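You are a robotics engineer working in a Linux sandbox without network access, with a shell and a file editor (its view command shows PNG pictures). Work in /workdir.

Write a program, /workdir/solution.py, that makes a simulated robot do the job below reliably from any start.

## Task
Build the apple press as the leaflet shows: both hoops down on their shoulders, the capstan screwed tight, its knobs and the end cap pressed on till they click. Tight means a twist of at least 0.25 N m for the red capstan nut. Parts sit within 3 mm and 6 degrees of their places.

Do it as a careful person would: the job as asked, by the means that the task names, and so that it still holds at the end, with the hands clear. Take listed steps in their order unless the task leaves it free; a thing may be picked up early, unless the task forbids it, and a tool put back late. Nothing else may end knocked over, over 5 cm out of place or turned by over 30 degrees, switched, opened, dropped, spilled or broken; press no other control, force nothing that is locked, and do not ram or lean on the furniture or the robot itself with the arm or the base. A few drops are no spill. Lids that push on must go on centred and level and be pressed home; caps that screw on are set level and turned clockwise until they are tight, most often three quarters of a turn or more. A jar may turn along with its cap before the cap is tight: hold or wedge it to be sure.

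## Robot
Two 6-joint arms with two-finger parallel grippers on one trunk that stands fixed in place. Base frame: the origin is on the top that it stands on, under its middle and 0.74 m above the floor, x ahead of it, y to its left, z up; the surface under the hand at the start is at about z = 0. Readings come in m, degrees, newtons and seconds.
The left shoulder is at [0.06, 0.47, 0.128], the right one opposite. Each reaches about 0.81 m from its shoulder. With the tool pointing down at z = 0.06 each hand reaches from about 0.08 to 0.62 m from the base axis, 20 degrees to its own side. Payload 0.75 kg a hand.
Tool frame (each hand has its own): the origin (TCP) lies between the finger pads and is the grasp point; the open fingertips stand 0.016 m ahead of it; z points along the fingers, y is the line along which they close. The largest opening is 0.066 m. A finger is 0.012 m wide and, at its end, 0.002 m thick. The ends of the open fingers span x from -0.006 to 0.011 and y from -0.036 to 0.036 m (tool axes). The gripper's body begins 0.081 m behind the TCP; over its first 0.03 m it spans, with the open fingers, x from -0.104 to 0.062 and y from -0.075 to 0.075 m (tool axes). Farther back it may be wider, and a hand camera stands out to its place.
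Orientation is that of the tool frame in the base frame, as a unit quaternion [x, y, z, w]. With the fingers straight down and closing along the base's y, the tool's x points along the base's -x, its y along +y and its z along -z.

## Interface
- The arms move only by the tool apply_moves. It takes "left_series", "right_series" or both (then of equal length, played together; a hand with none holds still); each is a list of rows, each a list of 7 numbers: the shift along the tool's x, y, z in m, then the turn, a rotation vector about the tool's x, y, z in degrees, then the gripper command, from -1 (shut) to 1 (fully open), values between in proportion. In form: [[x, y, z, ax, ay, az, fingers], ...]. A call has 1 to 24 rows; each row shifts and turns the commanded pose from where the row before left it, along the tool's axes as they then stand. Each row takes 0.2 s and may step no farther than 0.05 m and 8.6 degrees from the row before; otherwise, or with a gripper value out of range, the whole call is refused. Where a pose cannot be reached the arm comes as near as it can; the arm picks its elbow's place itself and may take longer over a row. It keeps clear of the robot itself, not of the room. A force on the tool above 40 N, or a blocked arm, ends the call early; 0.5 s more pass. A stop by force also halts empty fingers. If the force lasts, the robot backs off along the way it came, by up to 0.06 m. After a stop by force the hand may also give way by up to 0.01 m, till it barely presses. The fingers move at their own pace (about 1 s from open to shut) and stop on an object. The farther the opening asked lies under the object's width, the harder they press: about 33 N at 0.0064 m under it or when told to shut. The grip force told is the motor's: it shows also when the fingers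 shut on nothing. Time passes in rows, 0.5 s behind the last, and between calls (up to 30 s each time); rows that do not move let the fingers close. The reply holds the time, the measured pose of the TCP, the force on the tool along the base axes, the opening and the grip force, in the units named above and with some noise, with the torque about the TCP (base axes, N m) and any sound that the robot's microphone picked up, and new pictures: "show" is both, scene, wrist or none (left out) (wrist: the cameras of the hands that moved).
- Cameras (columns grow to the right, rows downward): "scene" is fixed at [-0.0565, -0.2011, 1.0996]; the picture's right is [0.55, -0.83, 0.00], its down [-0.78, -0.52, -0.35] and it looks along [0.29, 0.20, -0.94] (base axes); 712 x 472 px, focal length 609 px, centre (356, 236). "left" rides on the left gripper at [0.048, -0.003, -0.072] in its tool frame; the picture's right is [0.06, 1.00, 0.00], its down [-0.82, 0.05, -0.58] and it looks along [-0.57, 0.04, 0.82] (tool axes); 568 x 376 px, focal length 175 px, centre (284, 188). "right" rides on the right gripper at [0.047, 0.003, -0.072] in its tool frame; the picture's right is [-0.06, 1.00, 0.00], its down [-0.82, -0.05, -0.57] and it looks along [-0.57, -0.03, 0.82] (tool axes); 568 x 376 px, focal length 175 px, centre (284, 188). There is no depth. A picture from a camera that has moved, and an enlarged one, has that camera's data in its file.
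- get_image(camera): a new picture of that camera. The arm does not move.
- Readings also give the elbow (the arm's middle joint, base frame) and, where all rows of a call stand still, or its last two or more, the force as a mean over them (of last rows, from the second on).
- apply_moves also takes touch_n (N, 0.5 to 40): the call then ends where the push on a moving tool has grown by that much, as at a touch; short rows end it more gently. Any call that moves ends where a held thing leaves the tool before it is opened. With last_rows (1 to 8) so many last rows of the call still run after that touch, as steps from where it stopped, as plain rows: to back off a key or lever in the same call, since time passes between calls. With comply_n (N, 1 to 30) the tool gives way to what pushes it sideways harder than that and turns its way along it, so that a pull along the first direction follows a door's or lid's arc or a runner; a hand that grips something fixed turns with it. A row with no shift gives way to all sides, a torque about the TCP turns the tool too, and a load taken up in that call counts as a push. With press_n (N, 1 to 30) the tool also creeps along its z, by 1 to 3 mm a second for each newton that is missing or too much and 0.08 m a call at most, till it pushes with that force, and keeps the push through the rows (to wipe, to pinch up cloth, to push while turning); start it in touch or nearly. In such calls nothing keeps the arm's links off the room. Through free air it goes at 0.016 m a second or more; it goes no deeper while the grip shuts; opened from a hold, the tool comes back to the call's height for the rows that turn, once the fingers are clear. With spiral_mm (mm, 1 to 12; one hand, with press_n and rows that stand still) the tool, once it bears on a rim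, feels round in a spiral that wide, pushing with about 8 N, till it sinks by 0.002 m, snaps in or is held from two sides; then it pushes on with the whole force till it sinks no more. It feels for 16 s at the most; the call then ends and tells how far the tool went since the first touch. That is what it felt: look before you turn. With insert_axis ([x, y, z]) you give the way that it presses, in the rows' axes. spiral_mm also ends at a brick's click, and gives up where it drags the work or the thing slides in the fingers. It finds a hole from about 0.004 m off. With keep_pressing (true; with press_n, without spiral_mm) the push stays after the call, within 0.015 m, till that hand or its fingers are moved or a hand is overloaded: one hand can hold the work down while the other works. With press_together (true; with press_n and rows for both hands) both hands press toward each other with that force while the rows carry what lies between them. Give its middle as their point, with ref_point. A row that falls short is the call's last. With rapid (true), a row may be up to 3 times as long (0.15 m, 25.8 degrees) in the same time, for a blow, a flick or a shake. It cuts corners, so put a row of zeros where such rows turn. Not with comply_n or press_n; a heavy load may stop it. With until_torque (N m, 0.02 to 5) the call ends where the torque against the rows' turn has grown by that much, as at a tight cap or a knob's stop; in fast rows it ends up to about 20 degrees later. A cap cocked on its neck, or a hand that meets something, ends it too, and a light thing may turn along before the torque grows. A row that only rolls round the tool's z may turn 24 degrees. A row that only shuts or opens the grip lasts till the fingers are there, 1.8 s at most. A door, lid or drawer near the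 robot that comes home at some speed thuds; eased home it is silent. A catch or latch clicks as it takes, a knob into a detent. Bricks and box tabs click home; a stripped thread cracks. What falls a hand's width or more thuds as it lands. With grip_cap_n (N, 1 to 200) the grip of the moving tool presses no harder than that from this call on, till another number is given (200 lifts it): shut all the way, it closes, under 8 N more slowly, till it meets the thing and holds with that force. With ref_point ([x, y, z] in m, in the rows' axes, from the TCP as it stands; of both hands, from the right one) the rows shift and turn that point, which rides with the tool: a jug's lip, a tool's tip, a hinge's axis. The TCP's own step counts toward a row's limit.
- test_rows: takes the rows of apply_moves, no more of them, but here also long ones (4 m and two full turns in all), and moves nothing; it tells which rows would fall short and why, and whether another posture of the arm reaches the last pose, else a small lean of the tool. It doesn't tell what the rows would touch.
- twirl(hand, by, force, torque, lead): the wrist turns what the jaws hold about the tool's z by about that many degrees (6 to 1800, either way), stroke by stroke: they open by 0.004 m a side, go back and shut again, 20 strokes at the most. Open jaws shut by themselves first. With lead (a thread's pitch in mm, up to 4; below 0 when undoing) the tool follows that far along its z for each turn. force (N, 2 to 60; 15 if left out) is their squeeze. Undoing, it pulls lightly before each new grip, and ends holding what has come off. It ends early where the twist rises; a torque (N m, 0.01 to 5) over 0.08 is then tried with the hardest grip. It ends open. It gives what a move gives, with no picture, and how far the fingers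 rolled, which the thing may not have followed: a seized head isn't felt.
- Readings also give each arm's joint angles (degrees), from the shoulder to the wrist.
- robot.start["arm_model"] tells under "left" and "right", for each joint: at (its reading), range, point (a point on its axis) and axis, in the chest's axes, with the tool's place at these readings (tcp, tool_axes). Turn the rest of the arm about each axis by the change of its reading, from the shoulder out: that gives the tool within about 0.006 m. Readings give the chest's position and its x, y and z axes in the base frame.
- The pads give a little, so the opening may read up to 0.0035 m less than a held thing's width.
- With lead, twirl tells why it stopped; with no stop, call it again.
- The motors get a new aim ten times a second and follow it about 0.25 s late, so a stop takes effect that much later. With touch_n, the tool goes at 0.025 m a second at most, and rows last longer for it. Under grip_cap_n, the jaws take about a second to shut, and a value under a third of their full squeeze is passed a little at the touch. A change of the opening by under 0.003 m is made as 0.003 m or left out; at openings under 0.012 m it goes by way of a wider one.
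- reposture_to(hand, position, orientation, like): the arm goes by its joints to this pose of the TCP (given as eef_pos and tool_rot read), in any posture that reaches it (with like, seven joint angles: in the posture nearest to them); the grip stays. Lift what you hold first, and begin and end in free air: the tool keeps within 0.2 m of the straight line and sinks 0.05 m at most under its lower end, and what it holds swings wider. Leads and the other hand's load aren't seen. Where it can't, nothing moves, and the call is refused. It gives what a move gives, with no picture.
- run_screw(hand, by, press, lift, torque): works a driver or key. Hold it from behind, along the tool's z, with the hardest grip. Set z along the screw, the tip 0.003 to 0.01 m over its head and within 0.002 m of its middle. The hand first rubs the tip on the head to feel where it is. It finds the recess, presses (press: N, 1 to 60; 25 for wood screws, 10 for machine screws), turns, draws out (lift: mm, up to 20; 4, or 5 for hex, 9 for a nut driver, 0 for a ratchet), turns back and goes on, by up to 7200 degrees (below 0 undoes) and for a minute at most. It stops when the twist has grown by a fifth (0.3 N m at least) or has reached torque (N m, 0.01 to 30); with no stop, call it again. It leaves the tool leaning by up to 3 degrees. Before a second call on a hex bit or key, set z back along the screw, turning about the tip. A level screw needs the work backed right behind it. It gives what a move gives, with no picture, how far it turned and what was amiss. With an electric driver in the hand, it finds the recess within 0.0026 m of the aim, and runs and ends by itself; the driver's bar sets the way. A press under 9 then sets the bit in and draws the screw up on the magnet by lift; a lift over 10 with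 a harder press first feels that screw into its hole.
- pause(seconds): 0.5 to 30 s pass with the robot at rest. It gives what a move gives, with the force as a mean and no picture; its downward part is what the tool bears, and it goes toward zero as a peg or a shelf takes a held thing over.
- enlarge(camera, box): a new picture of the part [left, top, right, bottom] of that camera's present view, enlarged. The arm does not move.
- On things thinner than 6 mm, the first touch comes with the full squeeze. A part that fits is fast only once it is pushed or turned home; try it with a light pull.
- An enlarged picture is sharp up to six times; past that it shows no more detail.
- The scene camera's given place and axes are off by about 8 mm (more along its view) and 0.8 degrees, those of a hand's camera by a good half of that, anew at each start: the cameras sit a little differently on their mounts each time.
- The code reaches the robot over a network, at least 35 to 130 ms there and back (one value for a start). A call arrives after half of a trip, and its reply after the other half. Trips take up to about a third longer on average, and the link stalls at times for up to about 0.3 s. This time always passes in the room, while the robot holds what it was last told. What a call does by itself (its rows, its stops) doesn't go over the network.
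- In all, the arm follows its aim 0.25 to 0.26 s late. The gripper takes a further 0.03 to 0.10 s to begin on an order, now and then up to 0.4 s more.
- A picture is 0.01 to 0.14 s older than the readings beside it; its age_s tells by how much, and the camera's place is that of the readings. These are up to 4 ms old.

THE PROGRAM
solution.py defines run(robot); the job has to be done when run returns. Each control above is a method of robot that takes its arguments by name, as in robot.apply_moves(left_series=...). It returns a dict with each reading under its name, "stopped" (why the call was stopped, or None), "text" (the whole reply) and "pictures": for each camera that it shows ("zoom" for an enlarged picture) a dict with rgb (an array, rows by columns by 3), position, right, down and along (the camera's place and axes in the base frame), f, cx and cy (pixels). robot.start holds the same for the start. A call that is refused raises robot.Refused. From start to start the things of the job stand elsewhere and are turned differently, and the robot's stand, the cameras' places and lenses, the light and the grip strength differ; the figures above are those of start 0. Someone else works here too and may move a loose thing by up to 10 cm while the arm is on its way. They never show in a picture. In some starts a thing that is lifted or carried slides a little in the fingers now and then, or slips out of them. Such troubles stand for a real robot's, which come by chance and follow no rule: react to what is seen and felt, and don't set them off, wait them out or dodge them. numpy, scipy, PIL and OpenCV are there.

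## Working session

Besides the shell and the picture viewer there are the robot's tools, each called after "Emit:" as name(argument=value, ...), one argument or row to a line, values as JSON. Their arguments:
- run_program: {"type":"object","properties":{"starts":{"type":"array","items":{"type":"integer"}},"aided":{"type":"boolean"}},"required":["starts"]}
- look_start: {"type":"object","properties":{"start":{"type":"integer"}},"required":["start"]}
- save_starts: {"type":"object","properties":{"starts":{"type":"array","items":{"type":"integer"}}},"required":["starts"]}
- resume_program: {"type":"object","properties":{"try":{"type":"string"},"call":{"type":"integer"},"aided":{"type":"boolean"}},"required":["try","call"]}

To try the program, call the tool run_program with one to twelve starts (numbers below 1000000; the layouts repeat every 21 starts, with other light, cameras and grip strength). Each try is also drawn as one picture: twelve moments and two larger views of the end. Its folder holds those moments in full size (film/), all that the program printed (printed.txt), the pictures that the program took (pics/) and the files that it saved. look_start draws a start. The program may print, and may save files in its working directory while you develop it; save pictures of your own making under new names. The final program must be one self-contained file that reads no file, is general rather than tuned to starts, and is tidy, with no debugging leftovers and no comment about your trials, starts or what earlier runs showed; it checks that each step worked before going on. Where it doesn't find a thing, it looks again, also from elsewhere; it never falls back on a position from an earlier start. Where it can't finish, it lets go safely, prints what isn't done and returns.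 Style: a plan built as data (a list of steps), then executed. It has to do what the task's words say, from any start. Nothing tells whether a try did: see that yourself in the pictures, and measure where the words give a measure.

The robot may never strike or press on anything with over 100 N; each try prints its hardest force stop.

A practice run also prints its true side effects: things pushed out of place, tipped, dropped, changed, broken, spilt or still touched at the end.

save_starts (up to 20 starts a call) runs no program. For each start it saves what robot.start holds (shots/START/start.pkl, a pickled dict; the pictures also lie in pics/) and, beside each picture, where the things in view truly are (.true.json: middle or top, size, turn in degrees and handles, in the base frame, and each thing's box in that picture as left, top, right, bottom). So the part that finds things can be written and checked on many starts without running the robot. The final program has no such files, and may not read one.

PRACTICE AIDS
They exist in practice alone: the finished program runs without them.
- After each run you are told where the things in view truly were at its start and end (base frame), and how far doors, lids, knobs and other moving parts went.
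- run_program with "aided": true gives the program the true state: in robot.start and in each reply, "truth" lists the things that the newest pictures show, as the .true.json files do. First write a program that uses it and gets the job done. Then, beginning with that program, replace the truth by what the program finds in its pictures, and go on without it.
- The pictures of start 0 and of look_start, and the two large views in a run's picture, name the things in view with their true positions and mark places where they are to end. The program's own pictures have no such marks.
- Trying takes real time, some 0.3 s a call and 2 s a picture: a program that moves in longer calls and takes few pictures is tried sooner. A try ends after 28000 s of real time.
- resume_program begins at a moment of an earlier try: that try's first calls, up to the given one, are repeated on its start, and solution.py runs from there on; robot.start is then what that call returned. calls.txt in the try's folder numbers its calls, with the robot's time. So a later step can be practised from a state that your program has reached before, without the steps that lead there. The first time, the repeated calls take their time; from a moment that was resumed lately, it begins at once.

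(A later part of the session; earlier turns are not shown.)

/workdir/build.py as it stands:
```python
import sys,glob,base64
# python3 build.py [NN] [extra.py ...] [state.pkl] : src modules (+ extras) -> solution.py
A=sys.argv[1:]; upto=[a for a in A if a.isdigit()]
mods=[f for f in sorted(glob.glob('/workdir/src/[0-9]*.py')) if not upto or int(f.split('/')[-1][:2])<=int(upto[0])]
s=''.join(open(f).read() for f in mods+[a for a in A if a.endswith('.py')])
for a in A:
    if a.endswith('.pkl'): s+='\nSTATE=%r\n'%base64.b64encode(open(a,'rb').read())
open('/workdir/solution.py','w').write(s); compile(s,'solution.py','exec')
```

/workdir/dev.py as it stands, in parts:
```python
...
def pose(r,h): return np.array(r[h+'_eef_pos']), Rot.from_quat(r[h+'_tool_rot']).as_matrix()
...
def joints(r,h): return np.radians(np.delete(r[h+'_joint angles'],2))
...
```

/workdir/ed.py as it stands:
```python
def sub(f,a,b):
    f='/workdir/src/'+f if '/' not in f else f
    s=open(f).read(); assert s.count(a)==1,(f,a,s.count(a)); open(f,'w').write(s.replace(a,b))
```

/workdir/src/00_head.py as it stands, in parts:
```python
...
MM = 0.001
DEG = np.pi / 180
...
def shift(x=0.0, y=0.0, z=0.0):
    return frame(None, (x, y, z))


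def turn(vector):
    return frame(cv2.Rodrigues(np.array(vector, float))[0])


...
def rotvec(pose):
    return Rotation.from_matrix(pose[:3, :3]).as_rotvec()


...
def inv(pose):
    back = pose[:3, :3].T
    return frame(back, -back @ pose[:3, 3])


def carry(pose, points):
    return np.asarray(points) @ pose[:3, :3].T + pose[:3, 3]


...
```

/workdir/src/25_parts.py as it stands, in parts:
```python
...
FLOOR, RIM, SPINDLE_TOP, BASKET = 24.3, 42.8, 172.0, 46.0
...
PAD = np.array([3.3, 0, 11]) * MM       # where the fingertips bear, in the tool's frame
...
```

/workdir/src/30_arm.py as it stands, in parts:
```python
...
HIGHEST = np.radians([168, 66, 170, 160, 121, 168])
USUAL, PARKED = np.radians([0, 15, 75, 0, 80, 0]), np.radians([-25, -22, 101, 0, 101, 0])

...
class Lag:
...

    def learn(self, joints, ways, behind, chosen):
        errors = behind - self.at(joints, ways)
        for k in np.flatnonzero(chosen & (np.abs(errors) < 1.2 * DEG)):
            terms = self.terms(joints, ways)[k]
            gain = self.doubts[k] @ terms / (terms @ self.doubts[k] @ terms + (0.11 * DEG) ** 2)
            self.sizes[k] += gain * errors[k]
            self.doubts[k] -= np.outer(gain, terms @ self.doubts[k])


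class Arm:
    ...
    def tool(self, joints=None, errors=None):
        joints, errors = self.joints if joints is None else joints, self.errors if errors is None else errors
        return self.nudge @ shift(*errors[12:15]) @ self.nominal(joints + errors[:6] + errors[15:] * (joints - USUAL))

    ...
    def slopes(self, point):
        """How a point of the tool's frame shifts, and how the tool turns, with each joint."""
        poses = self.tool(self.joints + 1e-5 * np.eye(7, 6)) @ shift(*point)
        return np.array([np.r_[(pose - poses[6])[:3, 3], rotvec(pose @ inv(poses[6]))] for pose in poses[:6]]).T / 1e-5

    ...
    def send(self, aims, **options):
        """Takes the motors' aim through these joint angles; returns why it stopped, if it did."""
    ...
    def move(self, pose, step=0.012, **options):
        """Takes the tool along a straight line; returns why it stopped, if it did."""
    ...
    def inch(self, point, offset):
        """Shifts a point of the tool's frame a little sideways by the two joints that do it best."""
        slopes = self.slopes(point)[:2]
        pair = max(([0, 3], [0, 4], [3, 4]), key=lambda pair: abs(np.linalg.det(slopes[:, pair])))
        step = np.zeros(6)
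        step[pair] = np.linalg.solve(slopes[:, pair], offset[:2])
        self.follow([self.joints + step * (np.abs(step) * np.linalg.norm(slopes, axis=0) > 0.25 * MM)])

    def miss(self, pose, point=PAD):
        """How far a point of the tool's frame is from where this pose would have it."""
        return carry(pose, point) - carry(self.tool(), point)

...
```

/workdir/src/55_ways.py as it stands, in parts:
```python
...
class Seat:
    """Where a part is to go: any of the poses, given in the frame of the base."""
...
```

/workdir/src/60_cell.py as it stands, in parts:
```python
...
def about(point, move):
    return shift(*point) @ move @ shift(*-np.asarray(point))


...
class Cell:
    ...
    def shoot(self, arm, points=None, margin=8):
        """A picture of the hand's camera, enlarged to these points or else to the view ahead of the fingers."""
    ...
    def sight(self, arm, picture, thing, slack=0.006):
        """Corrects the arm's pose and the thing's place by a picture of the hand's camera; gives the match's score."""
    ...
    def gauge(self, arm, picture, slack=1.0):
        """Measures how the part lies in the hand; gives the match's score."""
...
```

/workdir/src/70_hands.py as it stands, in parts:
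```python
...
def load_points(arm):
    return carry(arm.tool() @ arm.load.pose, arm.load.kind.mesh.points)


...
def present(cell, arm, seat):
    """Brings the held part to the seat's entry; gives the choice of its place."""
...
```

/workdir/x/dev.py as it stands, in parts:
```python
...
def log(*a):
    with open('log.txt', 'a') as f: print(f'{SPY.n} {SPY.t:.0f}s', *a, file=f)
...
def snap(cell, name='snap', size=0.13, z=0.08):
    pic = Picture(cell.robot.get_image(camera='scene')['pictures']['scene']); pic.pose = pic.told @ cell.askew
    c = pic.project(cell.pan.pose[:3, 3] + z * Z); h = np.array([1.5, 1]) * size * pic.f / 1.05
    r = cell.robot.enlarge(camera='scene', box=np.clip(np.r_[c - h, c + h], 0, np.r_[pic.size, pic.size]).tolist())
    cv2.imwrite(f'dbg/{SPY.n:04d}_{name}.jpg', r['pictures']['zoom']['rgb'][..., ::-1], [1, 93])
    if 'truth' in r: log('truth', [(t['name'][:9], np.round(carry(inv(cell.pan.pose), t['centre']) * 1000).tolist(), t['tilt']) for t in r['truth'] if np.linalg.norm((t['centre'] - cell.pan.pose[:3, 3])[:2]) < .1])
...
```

```bash
cd /workdir && cat x/dev.py x/e1.py x/e2.py; grep -v '^ *[0-9]* *\(apply\|get_\|enlarge\)' runs/017_start0/log.txt | tail -150
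```

```text
# ======================= development harness (not part of the final program)
import os, pickle, time, traceback, base64
np.set_printoptions(precision=2, suppress=True, linewidth=220)
KINDS = {k.name: k for k in LOOSE + [PAN, LEAFLET, RACK, STAND]}
STATE = None
class Spy:
    def __init__(s, robot, calls=0):
        s.r, s.start, s.Refused, s.n, s.t = robot, robot.start, robot.Refused, calls, robot.start['time']
        global SPY; SPY = s; os.makedirs('dbg', exist_ok=True)
    def __getattr__(s, name):
        def call(**k):
            r = getattr(s.r, name)(**k); s.n += 1; s.t = r.get('time', s.t); s.last = r
            if name not in ('enlarge', 'get_image'):
                hs = [h for h in ('left', 'right') if h + '_series' in k] or [k.get('hand', 'left')]; h = hs[0]
                o = {a: (np.round(b, 3).tolist() if isinstance(b, (list, float)) else b) for a, b in k.items() if 'series' not in a}
                extra = [l for l in r['text'].split('\n') if not l.startswith(('left_', 'right_', 'time', 'chest', 'left joints', 'right joints'))]
                log(f"  {name[:5]} {'+'.join(x[0] for x in hs)} n={len(k.get(h + '_series', []))} {o or ''} p={np.array(r[h + '_eef_pos']) * 1000} F={np.array(r.get(h + '_mean force', r[h + '_ft_force']))} T={np.array(r[h + '_ft_torque'])} o={r[h + '_opening'] * 1000:.1f} {' '.join(extra)[:300]}")
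            return r
        return call
def log(*a):
    with open('log.txt', 'a') as f: print(f'{SPY.n} {SPY.t:.0f}s', *a, file=f)
def overlay(name, pic, items, note=''):
    k = min(1, 1100 / pic.size[0]); im = cv2.resize(pic.rgb, None, fx=k, fy=k, interpolation=cv2.INTER_AREA)
    for mesh, pose, bl in items:
        o = Outline(pic, mesh, pose, bl, 3, most=400); m = o.match(np.zeros(len(o.pixels)), 1.2)[2]
        for p, v in zip(o.pixels, m):
            u, w = np.round((p + .5) * k - .5).astype(int); im[w, u] = (0, 255, 0) if v > .3 else (0, 120, 255)
    cv2.putText(im, f'{SPY.n} {name} {note}', (4, 14), 0, .5, (255, 255, 0), 1, 16)
    cv2.imwrite(f'dbg/{SPY.n:04d}_{name}.jpg', im[..., ::-1], [1, 93])
def fmt(pose): s = six_of(pose); return f'{s[:3] / MM}{s[3:] / DEG}'
_sight, _gauge, _review = Cell.sight, Cell.gauge, Cell.review
def sight_(s, arm, pic, thing, *a, **k):
    t0, p0 = arm.tool(), thing.pose; r = _sight(s, arm, pic, thing, *a, **k)
    log(f'sight {thing.kind.name} {r:.2f} tool moved {(arm.tool() - t0)[:3, 3] / MM} {rotvec(arm.tool() @ inv(t0)) / DEG} thing {(thing.pose - p0)[:2, 3] / MM} {wrap(yaw_of(thing.pose) - yaw_of(p0)) / DEG:.1f}')
    items = [(thing.kind.mesh, inv(pic.pose) @ thing.pose, pic.covers + s.blockers(pic, thing.middle, thing))]
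    if arm.load: items.append((*pic.covers[1], pic.covers[:1]))
    overlay('sight', pic, items, f'{r:.2f}'); return r
def gauge_(s, arm, pic, *a, **k):
    p0 = arm.load.pose; r = _gauge(s, arm, pic, *a, **k)
    log(f'gauge {arm.load.kind.name} {r:.2f} {fmt(shift(*-PAD) @ arm.load.pose @ inv(p0) @ shift(*PAD))}')
    overlay('gauge', pic, [(*pic.covers[1], pic.covers[:1])], f'{r:.2f}'); return r
def review_(s, pic, *a, **k):
    was = {t: t.pose for t in s.loose}; _review(s, pic, *a, **k)
    log('review: lost', [(t.kind.name, (t.middle * 1000).round().tolist()) for t in was if t not in s.loose], 'new', [(t.kind.name, round(float(t.rating), 2), (t.middle * 1000).round().tolist()) for t in s.loose if t not in was],
        'moved', np.array([np.linalg.norm((t.pose - was[t])[:3, 3]) / MM for t in was if t.pose is not was[t]]).round(), 'missing', [k.name for k in s.missing()])
    overlay('review', pic, [(t.kind.mesh, inv(pic.pose) @ t.pose, pic.covers) for t in s.things() if t.kind is not STAND and pic.inside(pic.project(t.middle)) and carry(inv(pic.pose), t.middle)[2] > .06])
Cell.sight, Cell.gauge, Cell.review = sight_, gauge_, review_
_follow = Arm.follow
def follow_(s, path, *a, **k):
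    r = _follow(s, path, *a, **k); log(f'    miss {(s.tool(path[-1]) - s.tool())[:3, 3] / MM} q {(path[-1] - s.joints) / DEG} at {(s.joints / DEG).round()}'); return r
Arm.follow = follow_
def pack(v):
    if isinstance(v, Lag): return {'lag': dict(vars(v))}
    if isinstance(v, Thing): return ('thing', v.kind.name, v.pose, v.rating)
    return [pack(u) for u in v] if isinstance(v, list) else v
def unpack(v):
    if isinstance(v, dict) and 'lag' in v: l = Lag(); vars(l).update(v['lag']); return l
    if isinstance(v, tuple) and len(v) == 4 and isinstance(v[0], str) and v[0] == 'thing': return Thing(KINDS[v[1]], v[2], v[3])
    return [unpack(u) for u in v] if isinstance(v, list) else v
def save(cell, tag):
    st = dict(n=SPY.n, tag=tag, cell={k: pack(v) for k, v in vars(cell).items() if k not in ('robot', 'arms')},
              arms=[{k: pack(v) for k, v in vars(a).items() if k not in ('robot', 'lens', 'reply')} for a in cell.arms],
              pics={a.side: dict(f=a.lens.f, cx=a.lens.centre[0] + .5, cy=a.lens.centre[1] + .5, size=a.lens.size) for a in cell.arms})
    pickle.dump(st, open(f'state_{SPY.n:04d}.pkl', 'wb')); log('=====', tag)
def restore(robot, st):
    cell = Cell.__new__(Cell); cell.robot = robot; vars(cell).update({k: unpack(v) for k, v in st['cell'].items()}); cell.arms = []
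    for d in st['arms']:
        a = Arm.__new__(Arm); vars(a).update({k: unpack(v) for k, v in d.items()}); a.robot = robot; p = st['pics'][a.side]
        a.lens = Picture(dict(p, rgb=np.zeros((*p['size'][::-1], 3), np.uint8), right=X, down=Y, along=Z, position=0 * X)); cell.arms.append(a)
    return cell
def opening(robot):
    """The cell, fresh or restored."""
    if STATE:
        st = pickle.loads(base64.b64decode(STATE)); cell = restore(Spy(robot, st['n']), st)
        for a in cell.arms: a.read(robot.start)
        return cell
    cell = Cell(Spy(robot)); cell.begin(); log('errors', *[f'{a.errors[:6] / DEG} {a.errors[6:9] / MM} {a.errors[12:15] / MM} {a.errors[15:] * 100} lag {(a.lag.sizes.T / DEG).round(2).tolist()}' for a in cell.arms])
    save(cell, 'begun'); return cell
def snap(cell, name='snap', size=0.13, z=0.08):
    pic = Picture(cell.robot.get_image(camera='scene')['pictures']['scene']); pic.pose = pic.told @ cell.askew
    c = pic.project(cell.pan.pose[:3, 3] + z * Z); h = np.array([1.5, 1]) * size * pic.f / 1.05
    r = cell.robot.enlarge(camera='scene', box=np.clip(np.r_[c - h, c + h], 0, np.r_[pic.size, pic.size]).tolist())
    cv2.imwrite(f'dbg/{SPY.n:04d}_{name}.jpg', r['pictures']['zoom']['rgb'][..., ::-1], [1, 93])
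    if 'truth' in r: log('truth', [(t['name'][:9], np.round(carry(inv(cell.pan.pose), t['centre']) * 1000).tolist(), t['tilt']) for t in r['truth'] if np.linalg.norm((t['centre'] - cell.pan.pose[:3, 3])[:2]) < .1])
def run(robot):
    try:
        experiment(opening(robot))
    except Exception as e:
        log(traceback.format_exc()); print('EXC', repr(e)[:200])
    log('cpu', time.process_time())

def pocket(pan,k): return Seat(pan,np.array([turn(k*45*DEG*Z)@shift(BASKET*MM,0,FLOOR*MM)]),0.028,0.008,((0,0,0),(0.035,0,0.005),(0,0,0.085)))
def stack(pan,kind,z,drop): return Seat(pan,shift(z=z*MM)@kind.twins,(SPINDLE_TOP+10-z)*MM,drop*MM)
def insert(cell,arm,seat,mouth,tol):
    """mouth: height above the place at which it starts to go in"""
    ch=present(cell,arm,seat); kind=arm.load.kind; foot=np.array([.0095,0,0])*(kind is STAVE)
    at=lambda h: shift(z=h)@seat.base.pose@ch.pose@inv(arm.load.pose)
    point=lambda: carry(arm.load.pose,foot)
    err=lambda: -(seat.base.pose@ch.pose)[:3,:3].T@arm.miss(at(0),point())/MM
    tilt=lambda: rotvec(inv(seat.base.pose@ch.pose)@arm.tool()@arm.load.pose)/DEG
    for peck in range(6):
        arm.move(at(mouth+0.0035),0.005)
        if peck: look(cell,arm,seat.base,0.4)
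        for _ in range(5):
            off=arm.miss(at(0),point())
            if np.abs(err()[:2]).max()<tol: break
            arm.inch(point(),off)
        log('over',err(),tilt(),'drop',ch.drop)
        off=arm.miss(at(mouth-0.006),point()); arm.move(shift(*off*[.3,.3,1])@arm.tool(),0.003,free=False); log('crept',err(),tilt())
        if err()[2]<mouth/MM-2.5: break
        snap(cell)
    else: raise Trouble('no way in')
    if err()[2]>ch.drop/MM+2:
        creep(arm,at(ch.drop),free=False); log('down',err(),tilt())
    snap(cell); let_go(arm); cell.built.append(Thing(kind,seat.base.pose@ch.pose)); 
    cell.sight(arm,cell.shoot(arm,carry(cell.pan.pose,PAN.mesh.points)),cell.pan); snap(cell)
def experiment(cell):
    if not cell.built:
        seat=stack(cell.pan,DRAIN,25,90); arm=fetch(cell,DRAIN,seat); save(cell,'has drain'); insert(cell,arm,seat,(SPINDLE_TOP-25)*MM,1); save(cell,'drain on')
    for k in (7,6,3,2):
        seat=pocket(cell.pan,k); arm=fetch(cell,STAVE,seat); save(cell,'has stave'); insert(cell,arm,seat,(RIM-FLOOR)*MM,.45); save(cell,'stave in')

def run(robot):
    robot=Spy(robot); D=[]
    for side in ('left','right'):
        a=Arm(robot,side); q0=a.joints
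        def jgo(q):
            P=a.nominal(np.linspace(a.aim,q,30)); n=int(max(np.linalg.norm(np.diff(P[:,:3,3],axis=0),axis=1).sum()/0.035,np.abs(q-a.aim).sum()/(8*DEG)))+1
            a.send(np.linspace(a.aim,q,n+1)[1:])
        def rock(tag):
            m=a.aim; sw=1.5*DEG*np.array([1,1,-1,1,1,1]); E=[]
            for way in (1,-1,1,-1):
                a.send(np.linspace(a.aim,m+way*sw,4)[1:]); E.append((a.aim-a.joints)*1)
            E=np.array(E[1:]); up=E[1]; dn=(E[0]+E[2])/2
            log(side,tag,'q',(m/DEG).round(),'centre',(up+dn)/2/DEG,'play',np.abs(up-dn)/2/DEG)
        jgo(a.aim-np.radians([0,12,-4,0,0,0])); rock('as started'); jgo(PARKED); rock('as started')
        P=a.nominal(PARKED+np.radians([5,0,0,0,0,0])); r=robot.reposture_to(hand=side,position=P[:3,3].tolist(),orientation=Rotation.from_matrix(P[:3,:3]).as_quat().tolist(),like=np.insert(PARKED/DEG,2,0).tolist()); a.read(r); a.aim=PARKED+np.radians([5,0,0,0,0,0]); rock('reposture')
        for q in ([-20,10,45,0,110,0],[-20,25,35,0,70,90],[-20,-40,130,0,60,-90],[-20,0,80,60,70,0],[-20,0,80,-60,70,120],[-20,-22,101,0,101,0]):
            jgo(np.radians(q)); rock('tour')
131 210s sight pan 0.78 tool moved [ 0.04 -0.58 -0.89] [ 0.12  0.25 -0.04] thing [-0.04  0.65] 0.4
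132 211s   apply r n=4  p=[380.1 -54.3 144.2] F=[2.2 3.6 0.7] T=[-0.03  0.08  0.05] o=30.7 
132 211s     miss [ 0.17  0.46 -0.09] q [-0.01  0.27 -0.48  0.02  0.27  0.01] at [ 63.  42.  46. -29. 100. 106.]
133 211s gauge stave 0.58 [0.04 0.05 0.12][ 0.03 -0.08 -0.02]
133 211s sight pan 0.73 tool moved [ 0.08 -0.04 -0.16] [0.08 0.04 0.  ] thing [-0.02  0.  ] -0.0
134 213s   apply r n=5  p=[378.8 -54.8 140. ] F=[-2.9 -5.5 -2.6] T=[ 0.08  0.   -0.02] o=30.7 
134 213s     miss [ 1.31  0.96 -1.62] q [-0.02  0.21 -0.04 -0.16 -0.39 -0.18] at [ 63.  42.  47. -29. 100. 106.]
135 215s   apply r n=4  p=[379.5 -53.3 140.9] F=[ 0.4  0.  -1.6] T=[ 0.   -0.04  0.05] o=30.7 
135 215s     miss [ 0.64 -0.93 -1.07] q [-0.11 -0.04  0.29 -0.01 -0.15  0.2 ] at [ 63.  42.  47. -29. 100. 106.]
136 216s   apply r n=4  p=[379.3 -53.7 141.2] F=[-1.6 -3.4 -2.4] T=[ 0.03 -0.06  0.01] o=30.7 
136 216s     miss [ 0.93 -0.52 -0.29] q [-0.12  0.05 -0.03 -0.01 -0.02 -0.  ] at [ 63.  42.  47. -29. 100. 106.]
137 218s   apply r n=4  p=[379.6 -53.4 141.3] F=[-0.2 -0.1 -0.5] T=[-0.01 -0.01  0.  ] o=30.7 
137 218s     miss [ 0.56 -0.96 -0.1 ] q [-0.11  0.01  0.01  0.01  0.11  0.  ] at [ 63.  42.  47. -29. 100. 106.]
138 219s   apply r n=4  p=[379.7 -54.2 141.5] F=[-0.5 -0.5 -1.7] T=[ 0.04 -0.01 -0.03] o=30.7 
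138 219s     miss [ 0.49 -0.09 -0.16] q [-0.05  0.03 -0.02 -0.01 -0.05 -0.  ] at [ 63.  42.  47. -29. 100. 106.]
138 219s over [-0.41 -0.34 25.07] [ 0.14  0.24 -0.18] drop 0.008
139 220s   apply r n=5  p=[380.7 -54.2 126.3] F=[1.4 1.1 2.1] T=[-0.1  -0.03  0.04] o=30.7 
139 220s     miss [-0.78  0.01  2.49] q [ 0.07 -0.01 -0.44 -0.02  0.55 -0.15] at [ 63.  42.  49. -28.  97. 108.]
139 220s crept [ 0.22  0.45 10.01] [ 0.23  0.27 -0.12]
140 221s   apply r n=1 {'touch_n': 20} p=[380.7 -54.3 124.3] F=[1.3 0.2 0.4] T=[-0.01  0.04 -0.01] o=30.7 
140 221s     miss [-0.57  0.46 -0.04] q [ 0.11  0.14 -0.2  -0.1   0.2  -0.09] at [ 63.  43.  50. -28.  97. 108.]
140 221s down [0.52 0.26 8.02] [ 0.12  0.13 -0.09]
142 221s truth [('red press', [-11.0, 0.0, 86.0], 0), ('oak stave', [39.0, -39.0, 81.0], 0), ('steel dra', [-0.0, -1.0, 35.0], 0)]
143 223s   apply r n=1  p=[380.8 -54.8 123. ] F=[-2.1  -4.96 -0.41] T=[0.09 0.04 0.06] o=40.9 
144 225s   apply r n=9  p=[364.3 -38.9 166.7] F=[-3.7 -9.3 -2.7] T=[ 0.11 -0.01  0.02] o=40.9 
144 225s     miss [ 0.48  0.66 -4.67] q [-0.    0.44  0.15 -0.01 -0.25 -0.05] at [ 65.  46.  35. -29. 107. 105.]
145 225s sight pan 0.71 tool moved [-0.07 -0.32 -0.25] [ 0.02  0.07 -0.02] thing [0.07 0.35] 0.2
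147 225s truth [('red press', [-12.0, -0.0, 86.0], 0), ('oak stave', [39.0, -40.0, 75.0], 0), ('steel dra', [-1.0, -1.0, 35.0], 0)]
147 225s ===== stave in
148 232s   apply r n=24  p=[ 277.4 -571.2  286.6] F=[ 2.1 -0.6  1.6] T=[-0.03  0.04 -0.07] o=40.9 
148 232s     miss [-2.    0.73 -0.71] q [-0.07 -0.35  0.43  0.03  0.02  0.2 ] at [-25. -22. 101.  -0. 101.  -0.]
149 237s   apply l n=19  p=[131.7 204.3 131.6] F=[ 0.9 -0.8 -0.6] T=[ 0.06  0.06 -0.01] o=24.9 
149 237s     miss [-0.11  1.83  0.78] q [-0.14 -0.29  0.28 -0.11  0.12  0.02] at [ 52.  12. 110.  34. 102.  30.]
150 237s review: lost [] new [] moved [7. 3. 3.] missing []
151 237s sight stave 0.85 tool moved [ 0.24 -0.45  1.26] [ 0.84 -0.21 -0.02] thing [-0.2   0.44] 0.2
152 239s   apply l n=5  p=[120.5 211.7 119.2] F=[ 1.3 -2.6  0.5] T=[ 0.02  0.1  -0.02] o=24.9 
152 239s     miss [-0.49  0.72 -0.06] q [ 0.11 -0.02  0.06 -0.15  0.08  0.2 ] at [ 52.  11. 115.  35.  98.  28.]
153 242s   apply l n=9 {'touch_n': 20} p=[100.3 215.7 102.3] F=[ 0.2 -0.6 -1.3] T=[-0.01  0.05 -0.04] o=24.9 
153 242s     miss [-0.5   0.84 -0.92] q [ 0.1   0.18  0.06 -0.15  0.06  0.11] at [ 54.  11. 120.  36.  93.  28.]
154 243s   apply l n=1  p=[100.4 215.7 102.1] F=[ 0.55 -0.46  0.34] T=[0.04 0.01 0.02] o=9.6 
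155 245s   apply l n=9  p=[100.  217.6 137.2] F=[-0.3 -0.4 -2. ] T=[-0.07 -0.03  0.11] o=9.6 
155 245s     miss [0.22 0.12 0.5 ] q [-0.04  0.12 -0.15 -0.01  0.3   0.1 ] at [ 54.   6. 118.  36.  99.  31.]
155 245s ===== has stave
156 245s gauge stave 0.78 [ 0.48  0.06 -0.68][ 0.27 -0.1  -0.22]
157 255s   apply l n=24  p=[323.1   4.  325.2] F=[-2.5  8.3 -6.1] T=[-0.06  0.07 -0.01] o=9.6 
158 257s   apply l n=10  p=[340.3 -61.3 209.7] F=[  2.7 -13.    2.5] T=[0.1  0.   0.04] o=9.6 
158 257s     miss [ 1.53  2.39 10.14] q [-0.25 -0.77 -0.53  0.23  0.23  0.08] at [  75.   49.   27.  -44.   92. -110.]
159 257s gauge stave 0.72 [-0.07 -0.01  0.03][ 0.18 -0.    0.12]
159 257s sight pan 0.70 tool moved [-0.47  0.33  3.94] [0.01 0.09 0.02] thing [ 0.47 -0.32] 0.0
160 259s   apply l n=4  p=[343.1 -57.6 223. ] F=[-1.7  8.8 -3.3] T=[-0.08  0.03 -0.02] o=9.6 
160 259s     miss [-0.42 -2.14 -7.22] q [ 0.13  0.45  0.62 -0.2  -0.5  -0.2 ] at [  75.   48.   27.  -43.   92. -109.]
161 260s   apply l n=4  p=[343.2 -58.4 221.4] F=[-1.4  3.4 -0.8] T=[0.02 0.06 0.08] o=9.6 
161 260s     miss [-0.38 -1.28 -5.64] q [ 0.01 -0.    1.    0.21 -0.6   0.3 ] at [  75.   48.   27.  -44.   92. -110.]
162 262s   apply l n=4  p=[342.6 -59.  220.9] F=[-2.8  8.8 -3.3] T=[-0.07 -0.04  0.04] o=9.6 
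162 262s     miss [ 0.18 -0.75 -5.09] q [ 0.02 -0.03  1.09 -0.09 -0.58  0.5 ] at [  75.   48.   27.  -43.   92. -110.]
163 263s   apply l n=4  p=[343.1 -60.6 207.7] F=[ 2.4 -6.8  0.8] T=[0.06 0.09 0.05] o=9.6 
163 263s     miss [-0.16  1.18  8.16] q [ 0.01  0.03 -1.59 -0.08  0.9  -0.5 ] at [  75.   48.   29.  -43.   91. -109.]
164 266s   apply l n=10  p=[343.3 -54.5 122.8] F=[-0.7  1.1 -1.8] T=[-0.05  0.01  0.04] o=9.6 
164 266s     miss [ 0.96 -2.56  8.21] q [-0.02  0.03 -1.54  0.08  0.44 -0.29] at [ 75.  46.  50. -45.  79. -95.]
165 268s   apply l n=4  p=[343.9 -56.5 131.2] F=[ 1.3 -5.1  0.8] T=[ 0.07 -0.05  0.03] o=9.6 
165 268s     miss [ 0.3  -0.71 -0.26] q [ 0.    0.05  0.02 -0.13 -0.23  0.51] at [ 75.  46.  49. -45.  79. -96.]
166 268s gauge stave 0.68 [-0.03  0.02 -0.37][ 0.01 -1.22  0.02]
166 268s sight pan 0.71 tool moved [0.55 0.33 0.33] [-0.67 -0.09 -0.04] thing [-0.14 -0.07] 0.1
167 269s   apply l n=5  p=[343.3 -55.  121.7] F=[-0.7  0.8 -1. ] T=[ 0.03 -0.06  0.06] o=9.6 
167 269s     miss [ 0.85 -2.05  2.43] q [-0.03  0.35 -1.06  0.01  0.2  -0.21] at [ 75.  46.  50. -46.  79. -94.]
168 271s   apply l n=4  p=[344.4 -56.8 121.8] F=[ 0.4  0.2 -0.8] T=[-0.01 -0.01 -0.1 ] o=9.6 
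168 271s     miss [ 0.04 -0.09 -0.03] q [-0.   -0.01  0.04 -0.02 -0.06 -0.1 ] at [ 75.  46.  50. -46.  78. -94.]
168 271s over [-0.01 -0.06 19.66] [-0.11 -0.1  -0.38] drop 0.0
169 272s   apply l n=3  p=[344.9 -57.4 120.2] F=[-0.3 -4.   7.7] T=[ 0.11 -0.03  0.03] o=9.6 
169 272s     miss [-0.2   0.83 -5.62] q [-0.12  0.29  0.19  0.57 -0.06  0.43] at [ 75.  46.  51. -47.  78. -93.]
169 272s crept [ 0.89  1.11 18.25] [ 0.54 -0.08 -0.8 ]
171 272s truth [('red press', [-12.0, 0.0, 86.0], 0), ('oak stave', [1.0, -56.0, 91.0], 2), ('oak stave', [39.0, -39.0, 75.0], 0), ('steel dra', [-1.0, -1.0, 35.0], 0)]
172 274s   apply l n=4  p=[343.9 -56.5 124. ] F=[-1.4  5.1 -1.5] T=[-0.09 -0.06 -0.03] o=9.6 
172 274s     miss [ 0.22 -0.67  0.12] q [-0.04 -0.18  0.32  0.   -0.5  -0.01] at [ 75.  47.  49. -46.  80. -94.]
173 274s gauge stave 0.66 [ 0.   -0.01 -0.29][-0.08 -0.79 -0.07]
173 274s sight pan 0.72 tool moved [0.33 0.25 0.64] [-0.14 -0.02  0.01] thing [-0.05 -0.07] -0.2
174 276s   apply l n=4  p=[344.9 -56.6 124.3] F=[-1.7  7.4 -1.3] T=[-0.05 -0.08 -0.08] o=9.6 
174 276s     miss [-0.02 -0.51 -0.25] q [ 0.02  0.01  0.07 -0.1  -0.17 -0.  ] at [ 75.  47.  49. -46.  79. -94.]
175 277s   apply l n=4  p=[344.9 -56.7 124.5] F=[-1.5  6.6 -1.2] T=[-0.03 -0.07 -0.01] o=9.6 
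175 277s     miss [ 0.05 -0.4  -0.19] q [-0.01 -0.01  0.05  0.01 -0.17  0.  ] at [ 75.  47.  49. -46.  79. -94.]
176 278s   apply l n=4  p=[344.8 -58.5 124.5] F=[ 2.  -4.2  1.4] T=[ 0.06 -0.03  0.03] o=9.6 
176 278s     miss [0.24 1.38 0.  ] q [-0.03  0.   -0.01 -0.01  0.37  0.1 ] at [ 75.  47.  49. -46.  79. -94.]
177 280s   apply l n=4  p=[344.9 -56.2 123.7] F=[ 0.3  3.  -0.8] T=[ 0.06 -0.04  0.05] o=9.6 
177 280s     miss [ 0.08 -0.89  0.77] q [ 0.   -0.01 -0.11  0.   -0.17  0.  ] at [ 75.  47.  49. -46.  79. -94.]
178 281s   apply l n=4  p=[344.8 -58.  124.3] F=[-0.4  0.6 -0.5] T=[ 0.06 -0.04  0.1 ] o=9.6 
178 281s     miss [ 0.24  0.75 -0.56] q [-0.01  0.02  0.11 -0.1   0.11  0.  ] at [ 75.  47.  49. -46.  79. -94.]
178 281s over [ 1.12 -0.42 23.02] [-0.91 -0.45  0.19] drop 0.0
179 283s   apply l n=4  p=[345.1 -58.7 119.7] F=[-1.  -5.4  9.7] T=[0.21 0.04 0.03] o=9.6 
179 283s     miss [ 0.3   1.46 -6.02] q [-0.26  0.22  0.21  0.96 -0.07  0.13] at [ 76.  47.  50. -48.  78. -93.]
179 283s crept [ 2.42  0.9  18.7 ] [ 0.1  -0.53 -0.22]
181 283s truth [('red press', [-12.0, 0.0, 86.0], 0), ('oak stave', [1.0, -57.0, 91.0], 2), ('oak stave', [39.0, -39.0, 75.0], 0), ('steel dra', [-1.0, -1.0, 35.0], 0)]
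182 284s   apply l n=4  p=[344.9 -57.7 123. ] F=[ 0.3 -0.8 -0.1] T=[-0.01  0.09 -0.07] o=9.6 
182 284s     miss [-0.78  0.42  0.05] q [ 0.1   0.    0.03 -0.1   0.24  0.04] at [ 76.  46.  50. -47.  79. -94.]
183 284s gauge stave 0.68 [ 0.04 -0.04 -0.36][ 0.16 -0.98  0.32]
183 284s sight pan 0.71 tool moved [-0.04 -0.15 -0.27] [ 0.03 -0.03 -0.01] thing [0.01 0.03] 0.1
184 286s   apply l n=4  p=[346.1 -57.5 122.8] F=[-1.2  1.4 -1.2] T=[-0.04  0.08 -0.02] o=9.6 
184 286s     miss [-0.08  0.17  0.19] q [-0.01 -0.04 -0.01  0.09  0.04  0.  ] at [ 75.  46.  50. -47.  79. -94.]
184 286s over [ 0.12  0.2  21.75] [-0.95  0.23 -0.21] drop 0.0
185 288s   apply l n=4  p=[346.5 -57.8 119.4] F=[ 0.  -2.6  7.1] T=[0.21 0.02 0.06] o=9.6 
185 288s     miss [-0.21  0.62 -5.85] q [-0.09  0.3   0.3   0.41 -0.16  0.43] at [ 76.  47.  51. -48.  78. -93.]
185 288s crept [ 0.83  1.11 18.44] [-0.43  0.17 -0.49]
187 288s truth [('red press', [-12.0, 0.0, 86.0], 0), ('oak stave', [3.0, -57.0, 91.0], 2), ('oak stave', [39.0, -39.0, 75.0], 0), ('steel dra', [-1.0, -1.0, 35.0], 0)]
188 289s   apply l n=4  p=[345.  -56.3 119.2] F=[-1.3  1.4 -2.3] T=[-0.08 -0.11 -0.04] o=9.6 
188 289s     miss [-0.29 -0.39  3.6 ] q [ 0.05 -0.1  -0.49  0.07  0.33 -0.37] at [ 76.  46.  51. -49.  78. -92.]
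189 289s gauge stave 0.67 [ 0.01 -0.02 -0.19][ 0.1  -0.52  0.13]
189 289s sight pan 0.71 tool moved [0.09 0.05 0.08] [-0.07 -0.02  0.01] thing [-0.01 -0.02] -0.1
190 291s   apply l n=4  p=[345.2 -56.9 119.3] F=[ 0.4  0.6 -0.9] T=[-0.02 -0.02 -0.05] o=9.6 
190 291s     miss [ 0.32  0.06 -0.09] q [-0.03  0.01 -0.    0.   -0.03  0.1 ] at [ 76.  46.  51. -49.  78. -92.]
190 291s over [-0.07 -0.32 18.7 ] [-0.54  0.15 -0.12] drop 0.0
191 292s   apply l n=3  p=[345.2 -57.2 118.8] F=[-0.9  0.9  5.8] T=[ 0.04 -0.06 -0.07] o=9.6 
191 292s     miss [ 0.37  0.51 -5.77] q [-0.2   0.31  0.12  0.7  -0.22  0.3 ] at [ 76.  46.  52. -49.  77. -92.]
191 292s crept [ 0.38  0.54 18.4 ] [ 0.23  0.24 -0.42]
193 292s truth [('red press', [-12.0, 0.0, 86.0], 0), ('oak stave', [2.0, -56.0, 91.0], 3), ('oak stave', [39.0, -39.0, 75.0], 0), ('steel dra', [-1.0, -1.0, 35.0], 0)]
194 294s   apply l n=4  p=[344.4 -56.3 122.1] F=[ 1.2 -2.5 -0.3] T=[ 0.03 -0.07  0.03] o=9.6 
194 294s     miss [ 0.33 -0.45  0.31] q [-0.02 -0.08  0.15 -0.12 -0.28  0.09] at [ 76.  46.  51. -49.  78. -92.]
195 294s gauge stave 0.68 [ 0.04 -0.02 -0.18][ 0.01 -0.18 -0.02]
195 294s sight pan 0.73 tool moved [ 0.    0.05 -0.03] [ 0.02  0.05 -0.01] thing [-0. -0.] 0.0
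196 296s   apply l n=4  p=[344.9 -56.8 122.1] F=[0.6 0.8 0.1] T=[-0.03 -0.07 -0.04] o=9.6 
196 296s     miss [ 0.49 -0.02  0.01] q [-0.05 -0.    0.   -0.01 -0.08  0.  ] at [ 76.  46.  51. -49.  78. -92.]
197 297s   apply l n=4  p=[345.2 -56.5 122.1] F=[-2.8  6.8 -2.1] T=[-0.09 -0.04  0.01] o=9.6 
197 297s     miss [ 0.2  -0.35  0.01] q [-0.01  0.    0.04 -0.08 -0.14 -0.  ] at [ 76.  46.  51. -49.  78. -92.]
197 297s over [-0.42 -0.3  21.76] [-0.41  0.01  0.13] drop 0.0
198 299s   apply l n=4  p=[345.6 -56.9 118.5] F=[-1.1 -4.6  6.6] T=[0.16 0.02 0.  ] o=9.6 
198 299s     miss [-0.02  0.55 -5.69] q [-0.11  0.37  0.1   0.49 -0.07  0.49] at [ 76.  46.  52. -50.  77. -91.]
198 299s crept [ 0.23  0.63 18.29] [ 0.16  0.08 -0.29]
200 299s truth [('red press', [-12.0, 0.0, 86.0], 0), ('oak stave', [3.0, -56.0, 91.0], 3), ('oak stave', [39.0, -39.0, 75.0], 0), ('steel dra', [-1.0, -1.0, 35.0], 0)]
201 300s   apply l n=4  p=[345.1 -56.7 122.9] F=[ 0.6 -3.8 -0.4] T=[0.01 0.08 0.03] o=9.6 
201 300s     miss [-0.15 -0.08 -0.67] q [ 0.04 -0.01  0.21 -0.18 -0.13  0.19] at [ 76.  46.  51. -49.  78. -92.]
202 300s gauge stave 0.67 [ 0.11 -0.08 -0.31][ 0.16 -0.54  0.27]
202 300s sight pan 0.73 tool moved [ 0.07 -0.2  -0.11] [-0.01 -0.05 -0.  ] thing [-0.01  0.03] -0.0
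203 302s   apply l n=4  p=[345.7 -56.8 122.6] F=[ 0.4  0.4 -0.6] T=[-0.04  0.03 -0.03] o=9.6 
203 302s     miss [ 0.27 -0.07  0.29] q [-0.04 -0.04 -0.02  0.08 -0.07  0.  ] at [ 76.  46.  51. -49.  78. -92.]
203 302s over [-0.25 -0.18 22.53] [-0.55  0.31 -0.03] drop 0.0
204 304s   apply l n=4  p=[346.4 -56.7 118.5] F=[-1.4 -4.5  7.8] T=[0.2  0.02 0.06] o=9.6 
204 304s     miss [-0.2   0.26 -5.97] q [-0.19  0.41 -0.21  1.09 -0.03  0.21] at [ 76.  46.  52. -51.  77. -91.]
204 304s crept [-0.14  1.68 18.65] [ 0.54  0.52 -0.49]
206 304s truth [('red press', [-12.0, 0.0, 86.0], 0), ('oak stave', [4.0, -56.0, 91.0], 4), ('oak stave', [39.0, -39.0, 75.0], 0), ('steel dra', [-1.0, -1.0, 35.0], 0)]
206 304s Traceback (most recent call last):
  File "solution.py", line 1599, in run
    experiment(opening(robot))
    ~~~~~~~~~~^^^^^^^^^^^^^^^^
  File "solution.py", line 1633, in experiment
    seat=pocket(cell.pan,k); arm=fetch(cell,STAVE,seat); save(cell,'has stave'); insert(cell,arm,seat,(RIM-FLOOR)*MM,.45); save(cell,'stave in')
                                                                                 ~~~~~~^^^^^^^^^^^^^^^^^^^^^^^^^^^^^^^^^^
  File "solution.py", line 1624, in insert
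    else: raise Trouble('no way in')
          ^^^^^^^^^^^^^^^^^^^^^^^^^^
<run_path>.Trouble: no way in

206 304s cpu 42.396084968
```

```bash
cd /workdir && ls runs/017_start0/dbg | tail -40; cat mont.py; cat cal.py | head -60
```

```text
0103_sight.jpg
0107_snap.jpg
0109_gauge.jpg
0109_sight.jpg
0113_snap.jpg
0116_sight.jpg
0118_snap.jpg
0121_review.jpg
0122_sight.jpg
0128_gauge.jpg
0131_gauge.jpg
0131_sight.jpg
0133_gauge.jpg
0133_sight.jpg
0142_snap.jpg
0145_sight.jpg
0147_snap.jpg
0150_review.jpg
0151_sight.jpg
0156_gauge.jpg
0159_gauge.jpg
0159_sight.jpg
0166_gauge.jpg
0166_sight.jpg
0171_snap.jpg
0173_gauge.jpg
0173_sight.jpg
0181_snap.jpg
0183_gauge.jpg
0183_sight.jpg
0187_snap.jpg
0189_gauge.jpg
0189_sight.jpg
0193_snap.jpg
0195_gauge.jpg
0195_sight.jpg
0200_snap.jpg
0202_gauge.jpg
0202_sight.jpg
0206_snap.jpg
import sys
from PIL import Image
out=sys.argv[1]; cols=int(sys.argv[2]); fs=sys.argv[3:]; crop=None; sc=1
while fs[0][0]=='-':
    o=fs.pop(0)
    if o[1]=='c': crop=[int(x) for x in o[2:].split(',')]
    if o[1]=='s': sc=float(o[2:])
ims=[Image.open(f).convert('RGB') for f in fs]
if crop: ims=[i.crop(crop) for i in ims]
if sc!=1: ims=[i.resize((int(i.width*sc),int(i.height*sc)),Image.LANCZOS) for i in ims]
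w=max(i.width for i in ims); h=max(i.height for i in ims)
rows=(len(ims)+cols-1)//cols
M=Image.new('RGB',(w*cols,h*rows))
for k,i in enumerate(ims): M.paste(i,((k%cols)*w,(k//cols)*h))
M.save(out)
import os; os.environ['OMP_NUM_THREADS']='1'; os.environ['OPENBLAS_NUM_THREADS']='1'
import glob
for f in sorted(glob.glob('/workdir/src/[0-9]*.py')): exec(compile(open(f).read(),f,'exec'))
import pickle,time
np.set_printoptions(precision=3,suppress=True,linewidth=200)
def draw(pic,items,scale=1,blockers=()):
    im=cv2.resize(pic.rgb,None,fx=scale,fy=scale,interpolation=cv2.INTER_CUBIC)
    for mesh,pose in items:
        o=Outline(pic,mesh,pose,blockers,3,most=1500); _,_,m=o.match(np.zeros(len(o.pixels)),1.2)
        for p,k in zip(o.pixels,m):
            u,v=np.round((p+0.5)*scale-0.5).astype(int); im[v:v+1+(scale>1),u:u+1+(scale>1)]=(0,255,0) if k>0.3 else (0,120,255)
    return im
def grid(ims,cols,name='/workdir/pics/m.png'):
    h=max(i.shape[0] for i in ims); w=max(i.shape[1] for i in ims); rows=-(-len(ims)//cols)
    M=np.zeros((rows*h,cols*w,3),np.uint8)
    for k,i in enumerate(ims): M[k//cols*h:k//cols*h+i.shape[0],k%cols*w:k%cols*w+i.shape[1]]=i
    cv2.imwrite(name,M[...,::-1])
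def tcp(r,h): return frame(Rotation.from_quat(r[h+'_tool_rot']).as_matrix(),r[h+'_eef_pos'])
def shape_fit(make,P,free,views,reaches=(8,5,3,3),sig=2.0,verbose=True):
    """views: dict(pic,pose(model in camera),prior(6),blockers). joint GN over shape+poses"""
    P=dict(P); P0=dict(P)
    for v in views: v.setdefault('x',np.zeros(6))
    for reach in reaches:
        mesh=make(P); dV=np.stack([(make({**P,k:P[k]+0.01}).points-mesh.points)/0.01 for k in free],-1)
        O=[]
        for v in views:
            T=v['pose']@twist(v['x']); o=Outline(v['pic'],mesh,T,v.get('blockers',()),reach)
            Jx=np.stack([o.moved(v['pose']@twist(v['x']+1e-5*e)) for e in np.eye(6)],1)/1e-5
            dP=dV[o.ends[:,0]]*(1-o.share[...,None])+dV[o.ends[:,1]]*o.share[...,None]
            Js=np.stack([((v['pic'].pixels(carry(T,o.points+0.01*dP[...,k]))-o.pixels)*o.across).sum(1)/0.01 for k in range(len(free))],1)
            O.append((o,Jx,Js,np.zeros(6)))
        ds=np.zeros(len(free)); s0=np.array([P[k]-P0[k] for k in free])
        for spread in np.geomspace(reach/2,max(0.7,reach/8),12):
            H=np.eye(len(free))/sig**2; g=-(s0+ds)/sig**2; keep=[]
            for v,(o,Jx,Js,dx) in zip(views,O):
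                now=Jx@dx+Js@ds; t,w,m=o.match(now,spread); w=w/(1+spread)**2; F=np.diag(1/np.array(v['prior'])**2)
                A=(Jx.T*w)@Jx+F; B=(Jx.T*w)@Js; a=(Jx.T*w)@(t-now)-F@(v['x']+dx)
                H+=(Js.T*w)@Js-B.T@np.linalg.solve(A,B); g+=(Js.T*w)@(t-now)-B.T@np.linalg.solve(A,a); keep.append((A,B,a))
                v['score']=m@o.worth/max(o.worth.sum(),1e-9)
            d=np.linalg.solve(H,g); ds+=d
            for (A,B,a),(o,Jx,Js,dx) in zip(keep,O): dx+=np.linalg.solve(A,a-B@d)
        for k,d in zip(free,ds): P[k]+=d
        for v,o in zip(views,O): v['x']=v['x']+o[3]
        if verbose: print(reach,'score %.3f'%np.mean([v['score'] for v in views]))
    sd=np.sqrt(np.diag(np.linalg.inv(H)))
    print({k:round(float(P[k]),2) for k in P}); print('sd',dict(zip(free,sd.round(2).tolist())))
    for v in views: v['fit']=v['pose']@twist(v['x'])
    return P
def stitch(tiles):
    M=np.vstack([np.hstack([tiles[i*4+j]['rgb'] for i in range(4)]) for j in range(4)])
    return dict(tiles[0],rgb=M)
class Rb:
    def __init__(s,start): s.start=start
```

View /workdir/runs/017_start0/dbg/0183_sight.jpg

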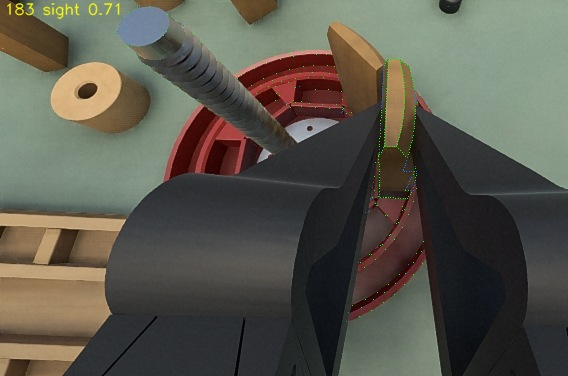

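```bash
cd /workdir && cat ed.py && cat runs/017_start0/calls.txt | sed -n 150,160p | cut -c1-200 && ls runs/017_start0/*.pkl runs/017_start5/*.pkl && tail -30 runs/017_start5/log.txt | cut -c1-260
```

```text
def sub(f,a,b):
    f='/workdir/src/'+f if '/' not in f else f
    s=open(f).read(); assert s.count(a)==1,(f,a,s.count(a)); open(f,'w').write(s.replace(a,b))
150 237.1 s enlarge
151 237.3 s enlarge
152 239.0 s apply_moves
153 241.5 s apply_moves
154 242.9 s apply_moves
155 245.4 s apply_moves
156 245.5 s enlarge
157 254.7 s apply_moves
158 257.4 s apply_moves
159 257.5 s enlarge
160 259.0 s apply_moves
runs/017_start0/state_0087.pkl
runs/017_start0/state_0095.pkl
runs/017_start0/state_0118.pkl
runs/017_start0/state_0127.pkl
runs/017_start0/state_0147.pkl
runs/017_start0/state_0155.pkl
runs/017_start5/state_0125.pkl
runs/017_start5/state_0135.pkl
131 235s   apply l n=6  p=[130.8 -79.2  43.2] F=[ 0.1  1.8 -0.7] T=[-0.07  0.   -0.01] o=39.9 
131 235s     miss [ 0.22 -2.16  2.75] q [-0.02 -0.14 -0.27  0.07 -0.23 -0.04] at [84. 45. 56. -2. 78. 20.]
132 237s   apply l n=4  p=[130.2 -81.5  44.9] F=[ 0.2 -6.   0.3] T=[ 0.05 -0.05  0.04] o=39.9 
132 237s     miss [0.78 0.14 1.11] q [-0.   -0.12  0.01 -0.22  0.04  0.16] at [84. 45. 56. -2. 78. 20.]
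133 240s   apply l n=9 {'touch_n': 20} p=[130.8 -80.7  20. ] F=[-2.   6.3 -0.7] T=[-0.06 -0.02  0.02] o=39.9 
133 240s     miss [ 0.01 -0.52 -1.13] q [ 0.05 -0.04  0.31 -0.11 -0.55 -0.04] at [83. 46. 58. -2. 74. 20.]
134 241s   apply l n=1  p=[130.9 -82.   19.7] F=[-0.13 -1.12  1.32] T=[ 0.2  -0.11  0.02] o=25.0 
135 243s   apply l n=9  p=[130.8 -79.5  47.5] F=[ 0.1 -0.3 -2.6] T=[-0.06 -0.01  0.04] o=25.0 
135 243s     miss [ 0.41 -2.65  7.25] q [-0.04 -0.32 -0.82  0.09  0.35  0.01] at [84. 45. 55. -2. 79. 20.]
135 243s ===== has drain
136 243s gauge drain plate 0.69 [-0.25  0.13 -0.14][-0.27 -0.1   0.  ]
137 246s   apply l n=19  p=[262.5 -31.3 176.2] F=[ 0.1 -0.3 -2.1] T=[-0.05 -0.06 -0.03] o=0.0 stopped in row 7 (left hand): the held thing left the tool; the commanded pose is now the measured one
137 246s     miss [95.95 82.04 32.43] q [-13.8   -1.73  -3.42   0.04   9.5    1.18] at [69. 34. 50. -2. 89. 21.]
137 246s Traceback (most recent call last):
  File "solution.py", line 1599, in run
    experiment(opening(robot))
    ~~~~~~~~~~^^^^^^^^^^^^^^^^
  File "solution.py", line 1631, in experiment
    seat=stack(cell.pan,DRAIN,25,90); arm=fetch(cell,DRAIN,seat); save(cell,'has drain'); insert(cell,arm,seat,(SPINDLE_TOP-25)*MM,1); save(cell,'drain on')
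                                                                                          ~~~~~~^^^^^^^^^^^^^^^^^^^^^^^^^^^^^^^^^^^^^
  File "solution.py", line 1608, in insert
    ch=present(cell,arm,seat); kind=arm.load.kind; foot=np.array([.0095,0,0])*(kind is STAVE)
  File "solution.py", line 1497, in present
    cell.travel(arm, arm.joints_for(entry(choice.door)))
    ~~~~~~~~~~~^^^^^^^^^^^^^^^^^^^^^^^^^^^^^^^^^^^^^^^^^
  File "solution.py", line 1184, in travel
    raise Trouble(f'the {arm.side} arm was stopped on its way: {stopped}')
<run_path>.Trouble: the left arm was stopped on its way: stopped in row 7 (left hand): the held thing left the tool; the commanded pose is now the measured one

137 246s cpu 54.946043114
```

```bash
cd /workdir && python3 - <<'E'
from ed import sub
sub('30_arm.py','''    def learn(self, joints, ways, behind, chosen):
        errors = behind - self.at(joints, ways)
        for k in np.flatnonzero(chosen & (np.abs(errors) < 1.2 * DEG)):
            terms = self.terms(joints, ways)[k]
            gain = self.doubts[k] @ terms / (terms @ self.doubts[k] @ terms + (0.11 * DEG) ** 2)''','''    def learn(self, joints, ways, behind, chosen):
        errors = behind - self.at(joints, ways)
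        noise = np.array([0.11, 0.11, 0.11, 0.11, 0.11, 0.15]) * DEG + np.array([0, 0.5, 1, 0, 0.5, 0]) * 0.03 * DEG / np.sin(joints[2] / 2 - 0.1) ** 1.5
        for k in np.flatnonzero(chosen & (np.abs(errors) < 1.2 * DEG)):
            terms = self.terms(joints, ways)[k]
            gain = self.doubts[k] @ terms / (terms @ self.doubts[k] @ terms + noise[k] ** 2)''')
sub('30_arm.py','''    def miss(self, pose, point=PAD):''','''    def lean(self, point, force, rows=4, base=None):
        """Shifts the motors' aim so that a point of the tool's frame pushes with this much more force."""
        base = self.aim if base is None else base
        return self.send(np.linspace(self.aim, base + force @ self.slopes(point)[:3] / STIFFNESS, rows + 1)[1:])

    def miss(self, pose, point=PAD):''')
sub('30_arm.py','''USUAL, PARKED =''','''STIFFNESS = np.array([43, 265, 227, 10, 37, 10])     # N m to a radian
USUAL, PARKED =''')
E
cat > x/e3.py <<'E'

def pocket(pan,k): return Seat(pan,np.array([turn(k*45*DEG*Z)@shift(BASKET*MM,0,FLOOR*MM)]),0.028,0.008,((0,0,0),(0.035,0,0.005),(0,0,0.085)))
def look(cell, arm, base, slack=1.0):
    picture = cell.shoot(arm, np.vstack([load_points(arm), carry(base.pose, base.kind.mesh.points)]), 4)
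    p=arm.load.pose; cell.gauge(arm,picture,slack); arm.load.pose=p; picture.covers[1]=arm.load.kind.mesh,picture.covers[0][1]@p
    cell.sight(arm, picture, base, 0.006 * slack)
def experiment(cell):
    arm=[a for a in cell.arms if a.load][0]; seat=pocket(cell.pan,6 if arm.side=='left' else 7)
    ch=present(cell,arm,seat); foot=np.array([.0095,0,0]); mouth=(RIM-FLOOR)*MM
    P=lambda: seat.base.pose@ch.pose
    point=lambda: carry(arm.load.pose,foot)
    err=lambda: (carry(inv(P())@arm.tool(),point())-foot)/MM
    tilt=lambda: rotvec(inv(P())@arm.tool()@arm.load.pose)/DEG
    for side,ex,ey in ((1,0,0),(1,-1.5,-1.5),(1,1.5,1.5),(-1,-1.5,1.5),(-1,1.5,-1.5),(1,-1.5,1.5),(-1,0,0),(1,-3,-3)):
        T=about(foot,turn(np.array([-3*side,5,0])*DEG))
        at=lambda h: P()@shift((-1.2+ex)*MM,(-1.2*side+ey)*MM,h)@T@inv(arm.load.pose)
        log('--- trial',side,ex,ey)
        arm.move(at(mouth+0.006),0.005); look(cell,arm,seat.base,0.4)
        if np.linalg.norm(arm.miss(at(0),point())[:2])>0.0008: arm.inch(point(),arm.miss(at(0),point()))
        log('over',err(),tilt())
        off=arm.miss(at(mouth-0.0015),point()); arm.move(shift(*off*[.3,.3,1])@arm.tool(),0.003,free=False); log('touched',err(),tilt())
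        base=arm.aim
        for F in ((.6,.6,0),(1.2,1.2,0),(1.2,1.2,-1.5),(1.2,1.2,-3)):
            arm.lean(point(),P()[:3,:3]@(np.array(F)*[1,side,1]),3,base); log('swept',F,err(),tilt())
            if err()[2]<14.5: break
        snap(cell)
        arm.send(np.linspace(arm.aim,arm.joints+arm.lag.at(arm.joints,0),4)[1:])
        arm.move(shift(z=(26-err()[2])*MM)@arm.tool(),0.005)
E
python3 build.py x/dev.py x/e3.py runs/017_start0/state_0155.pkl
```

```text
(no output)
```

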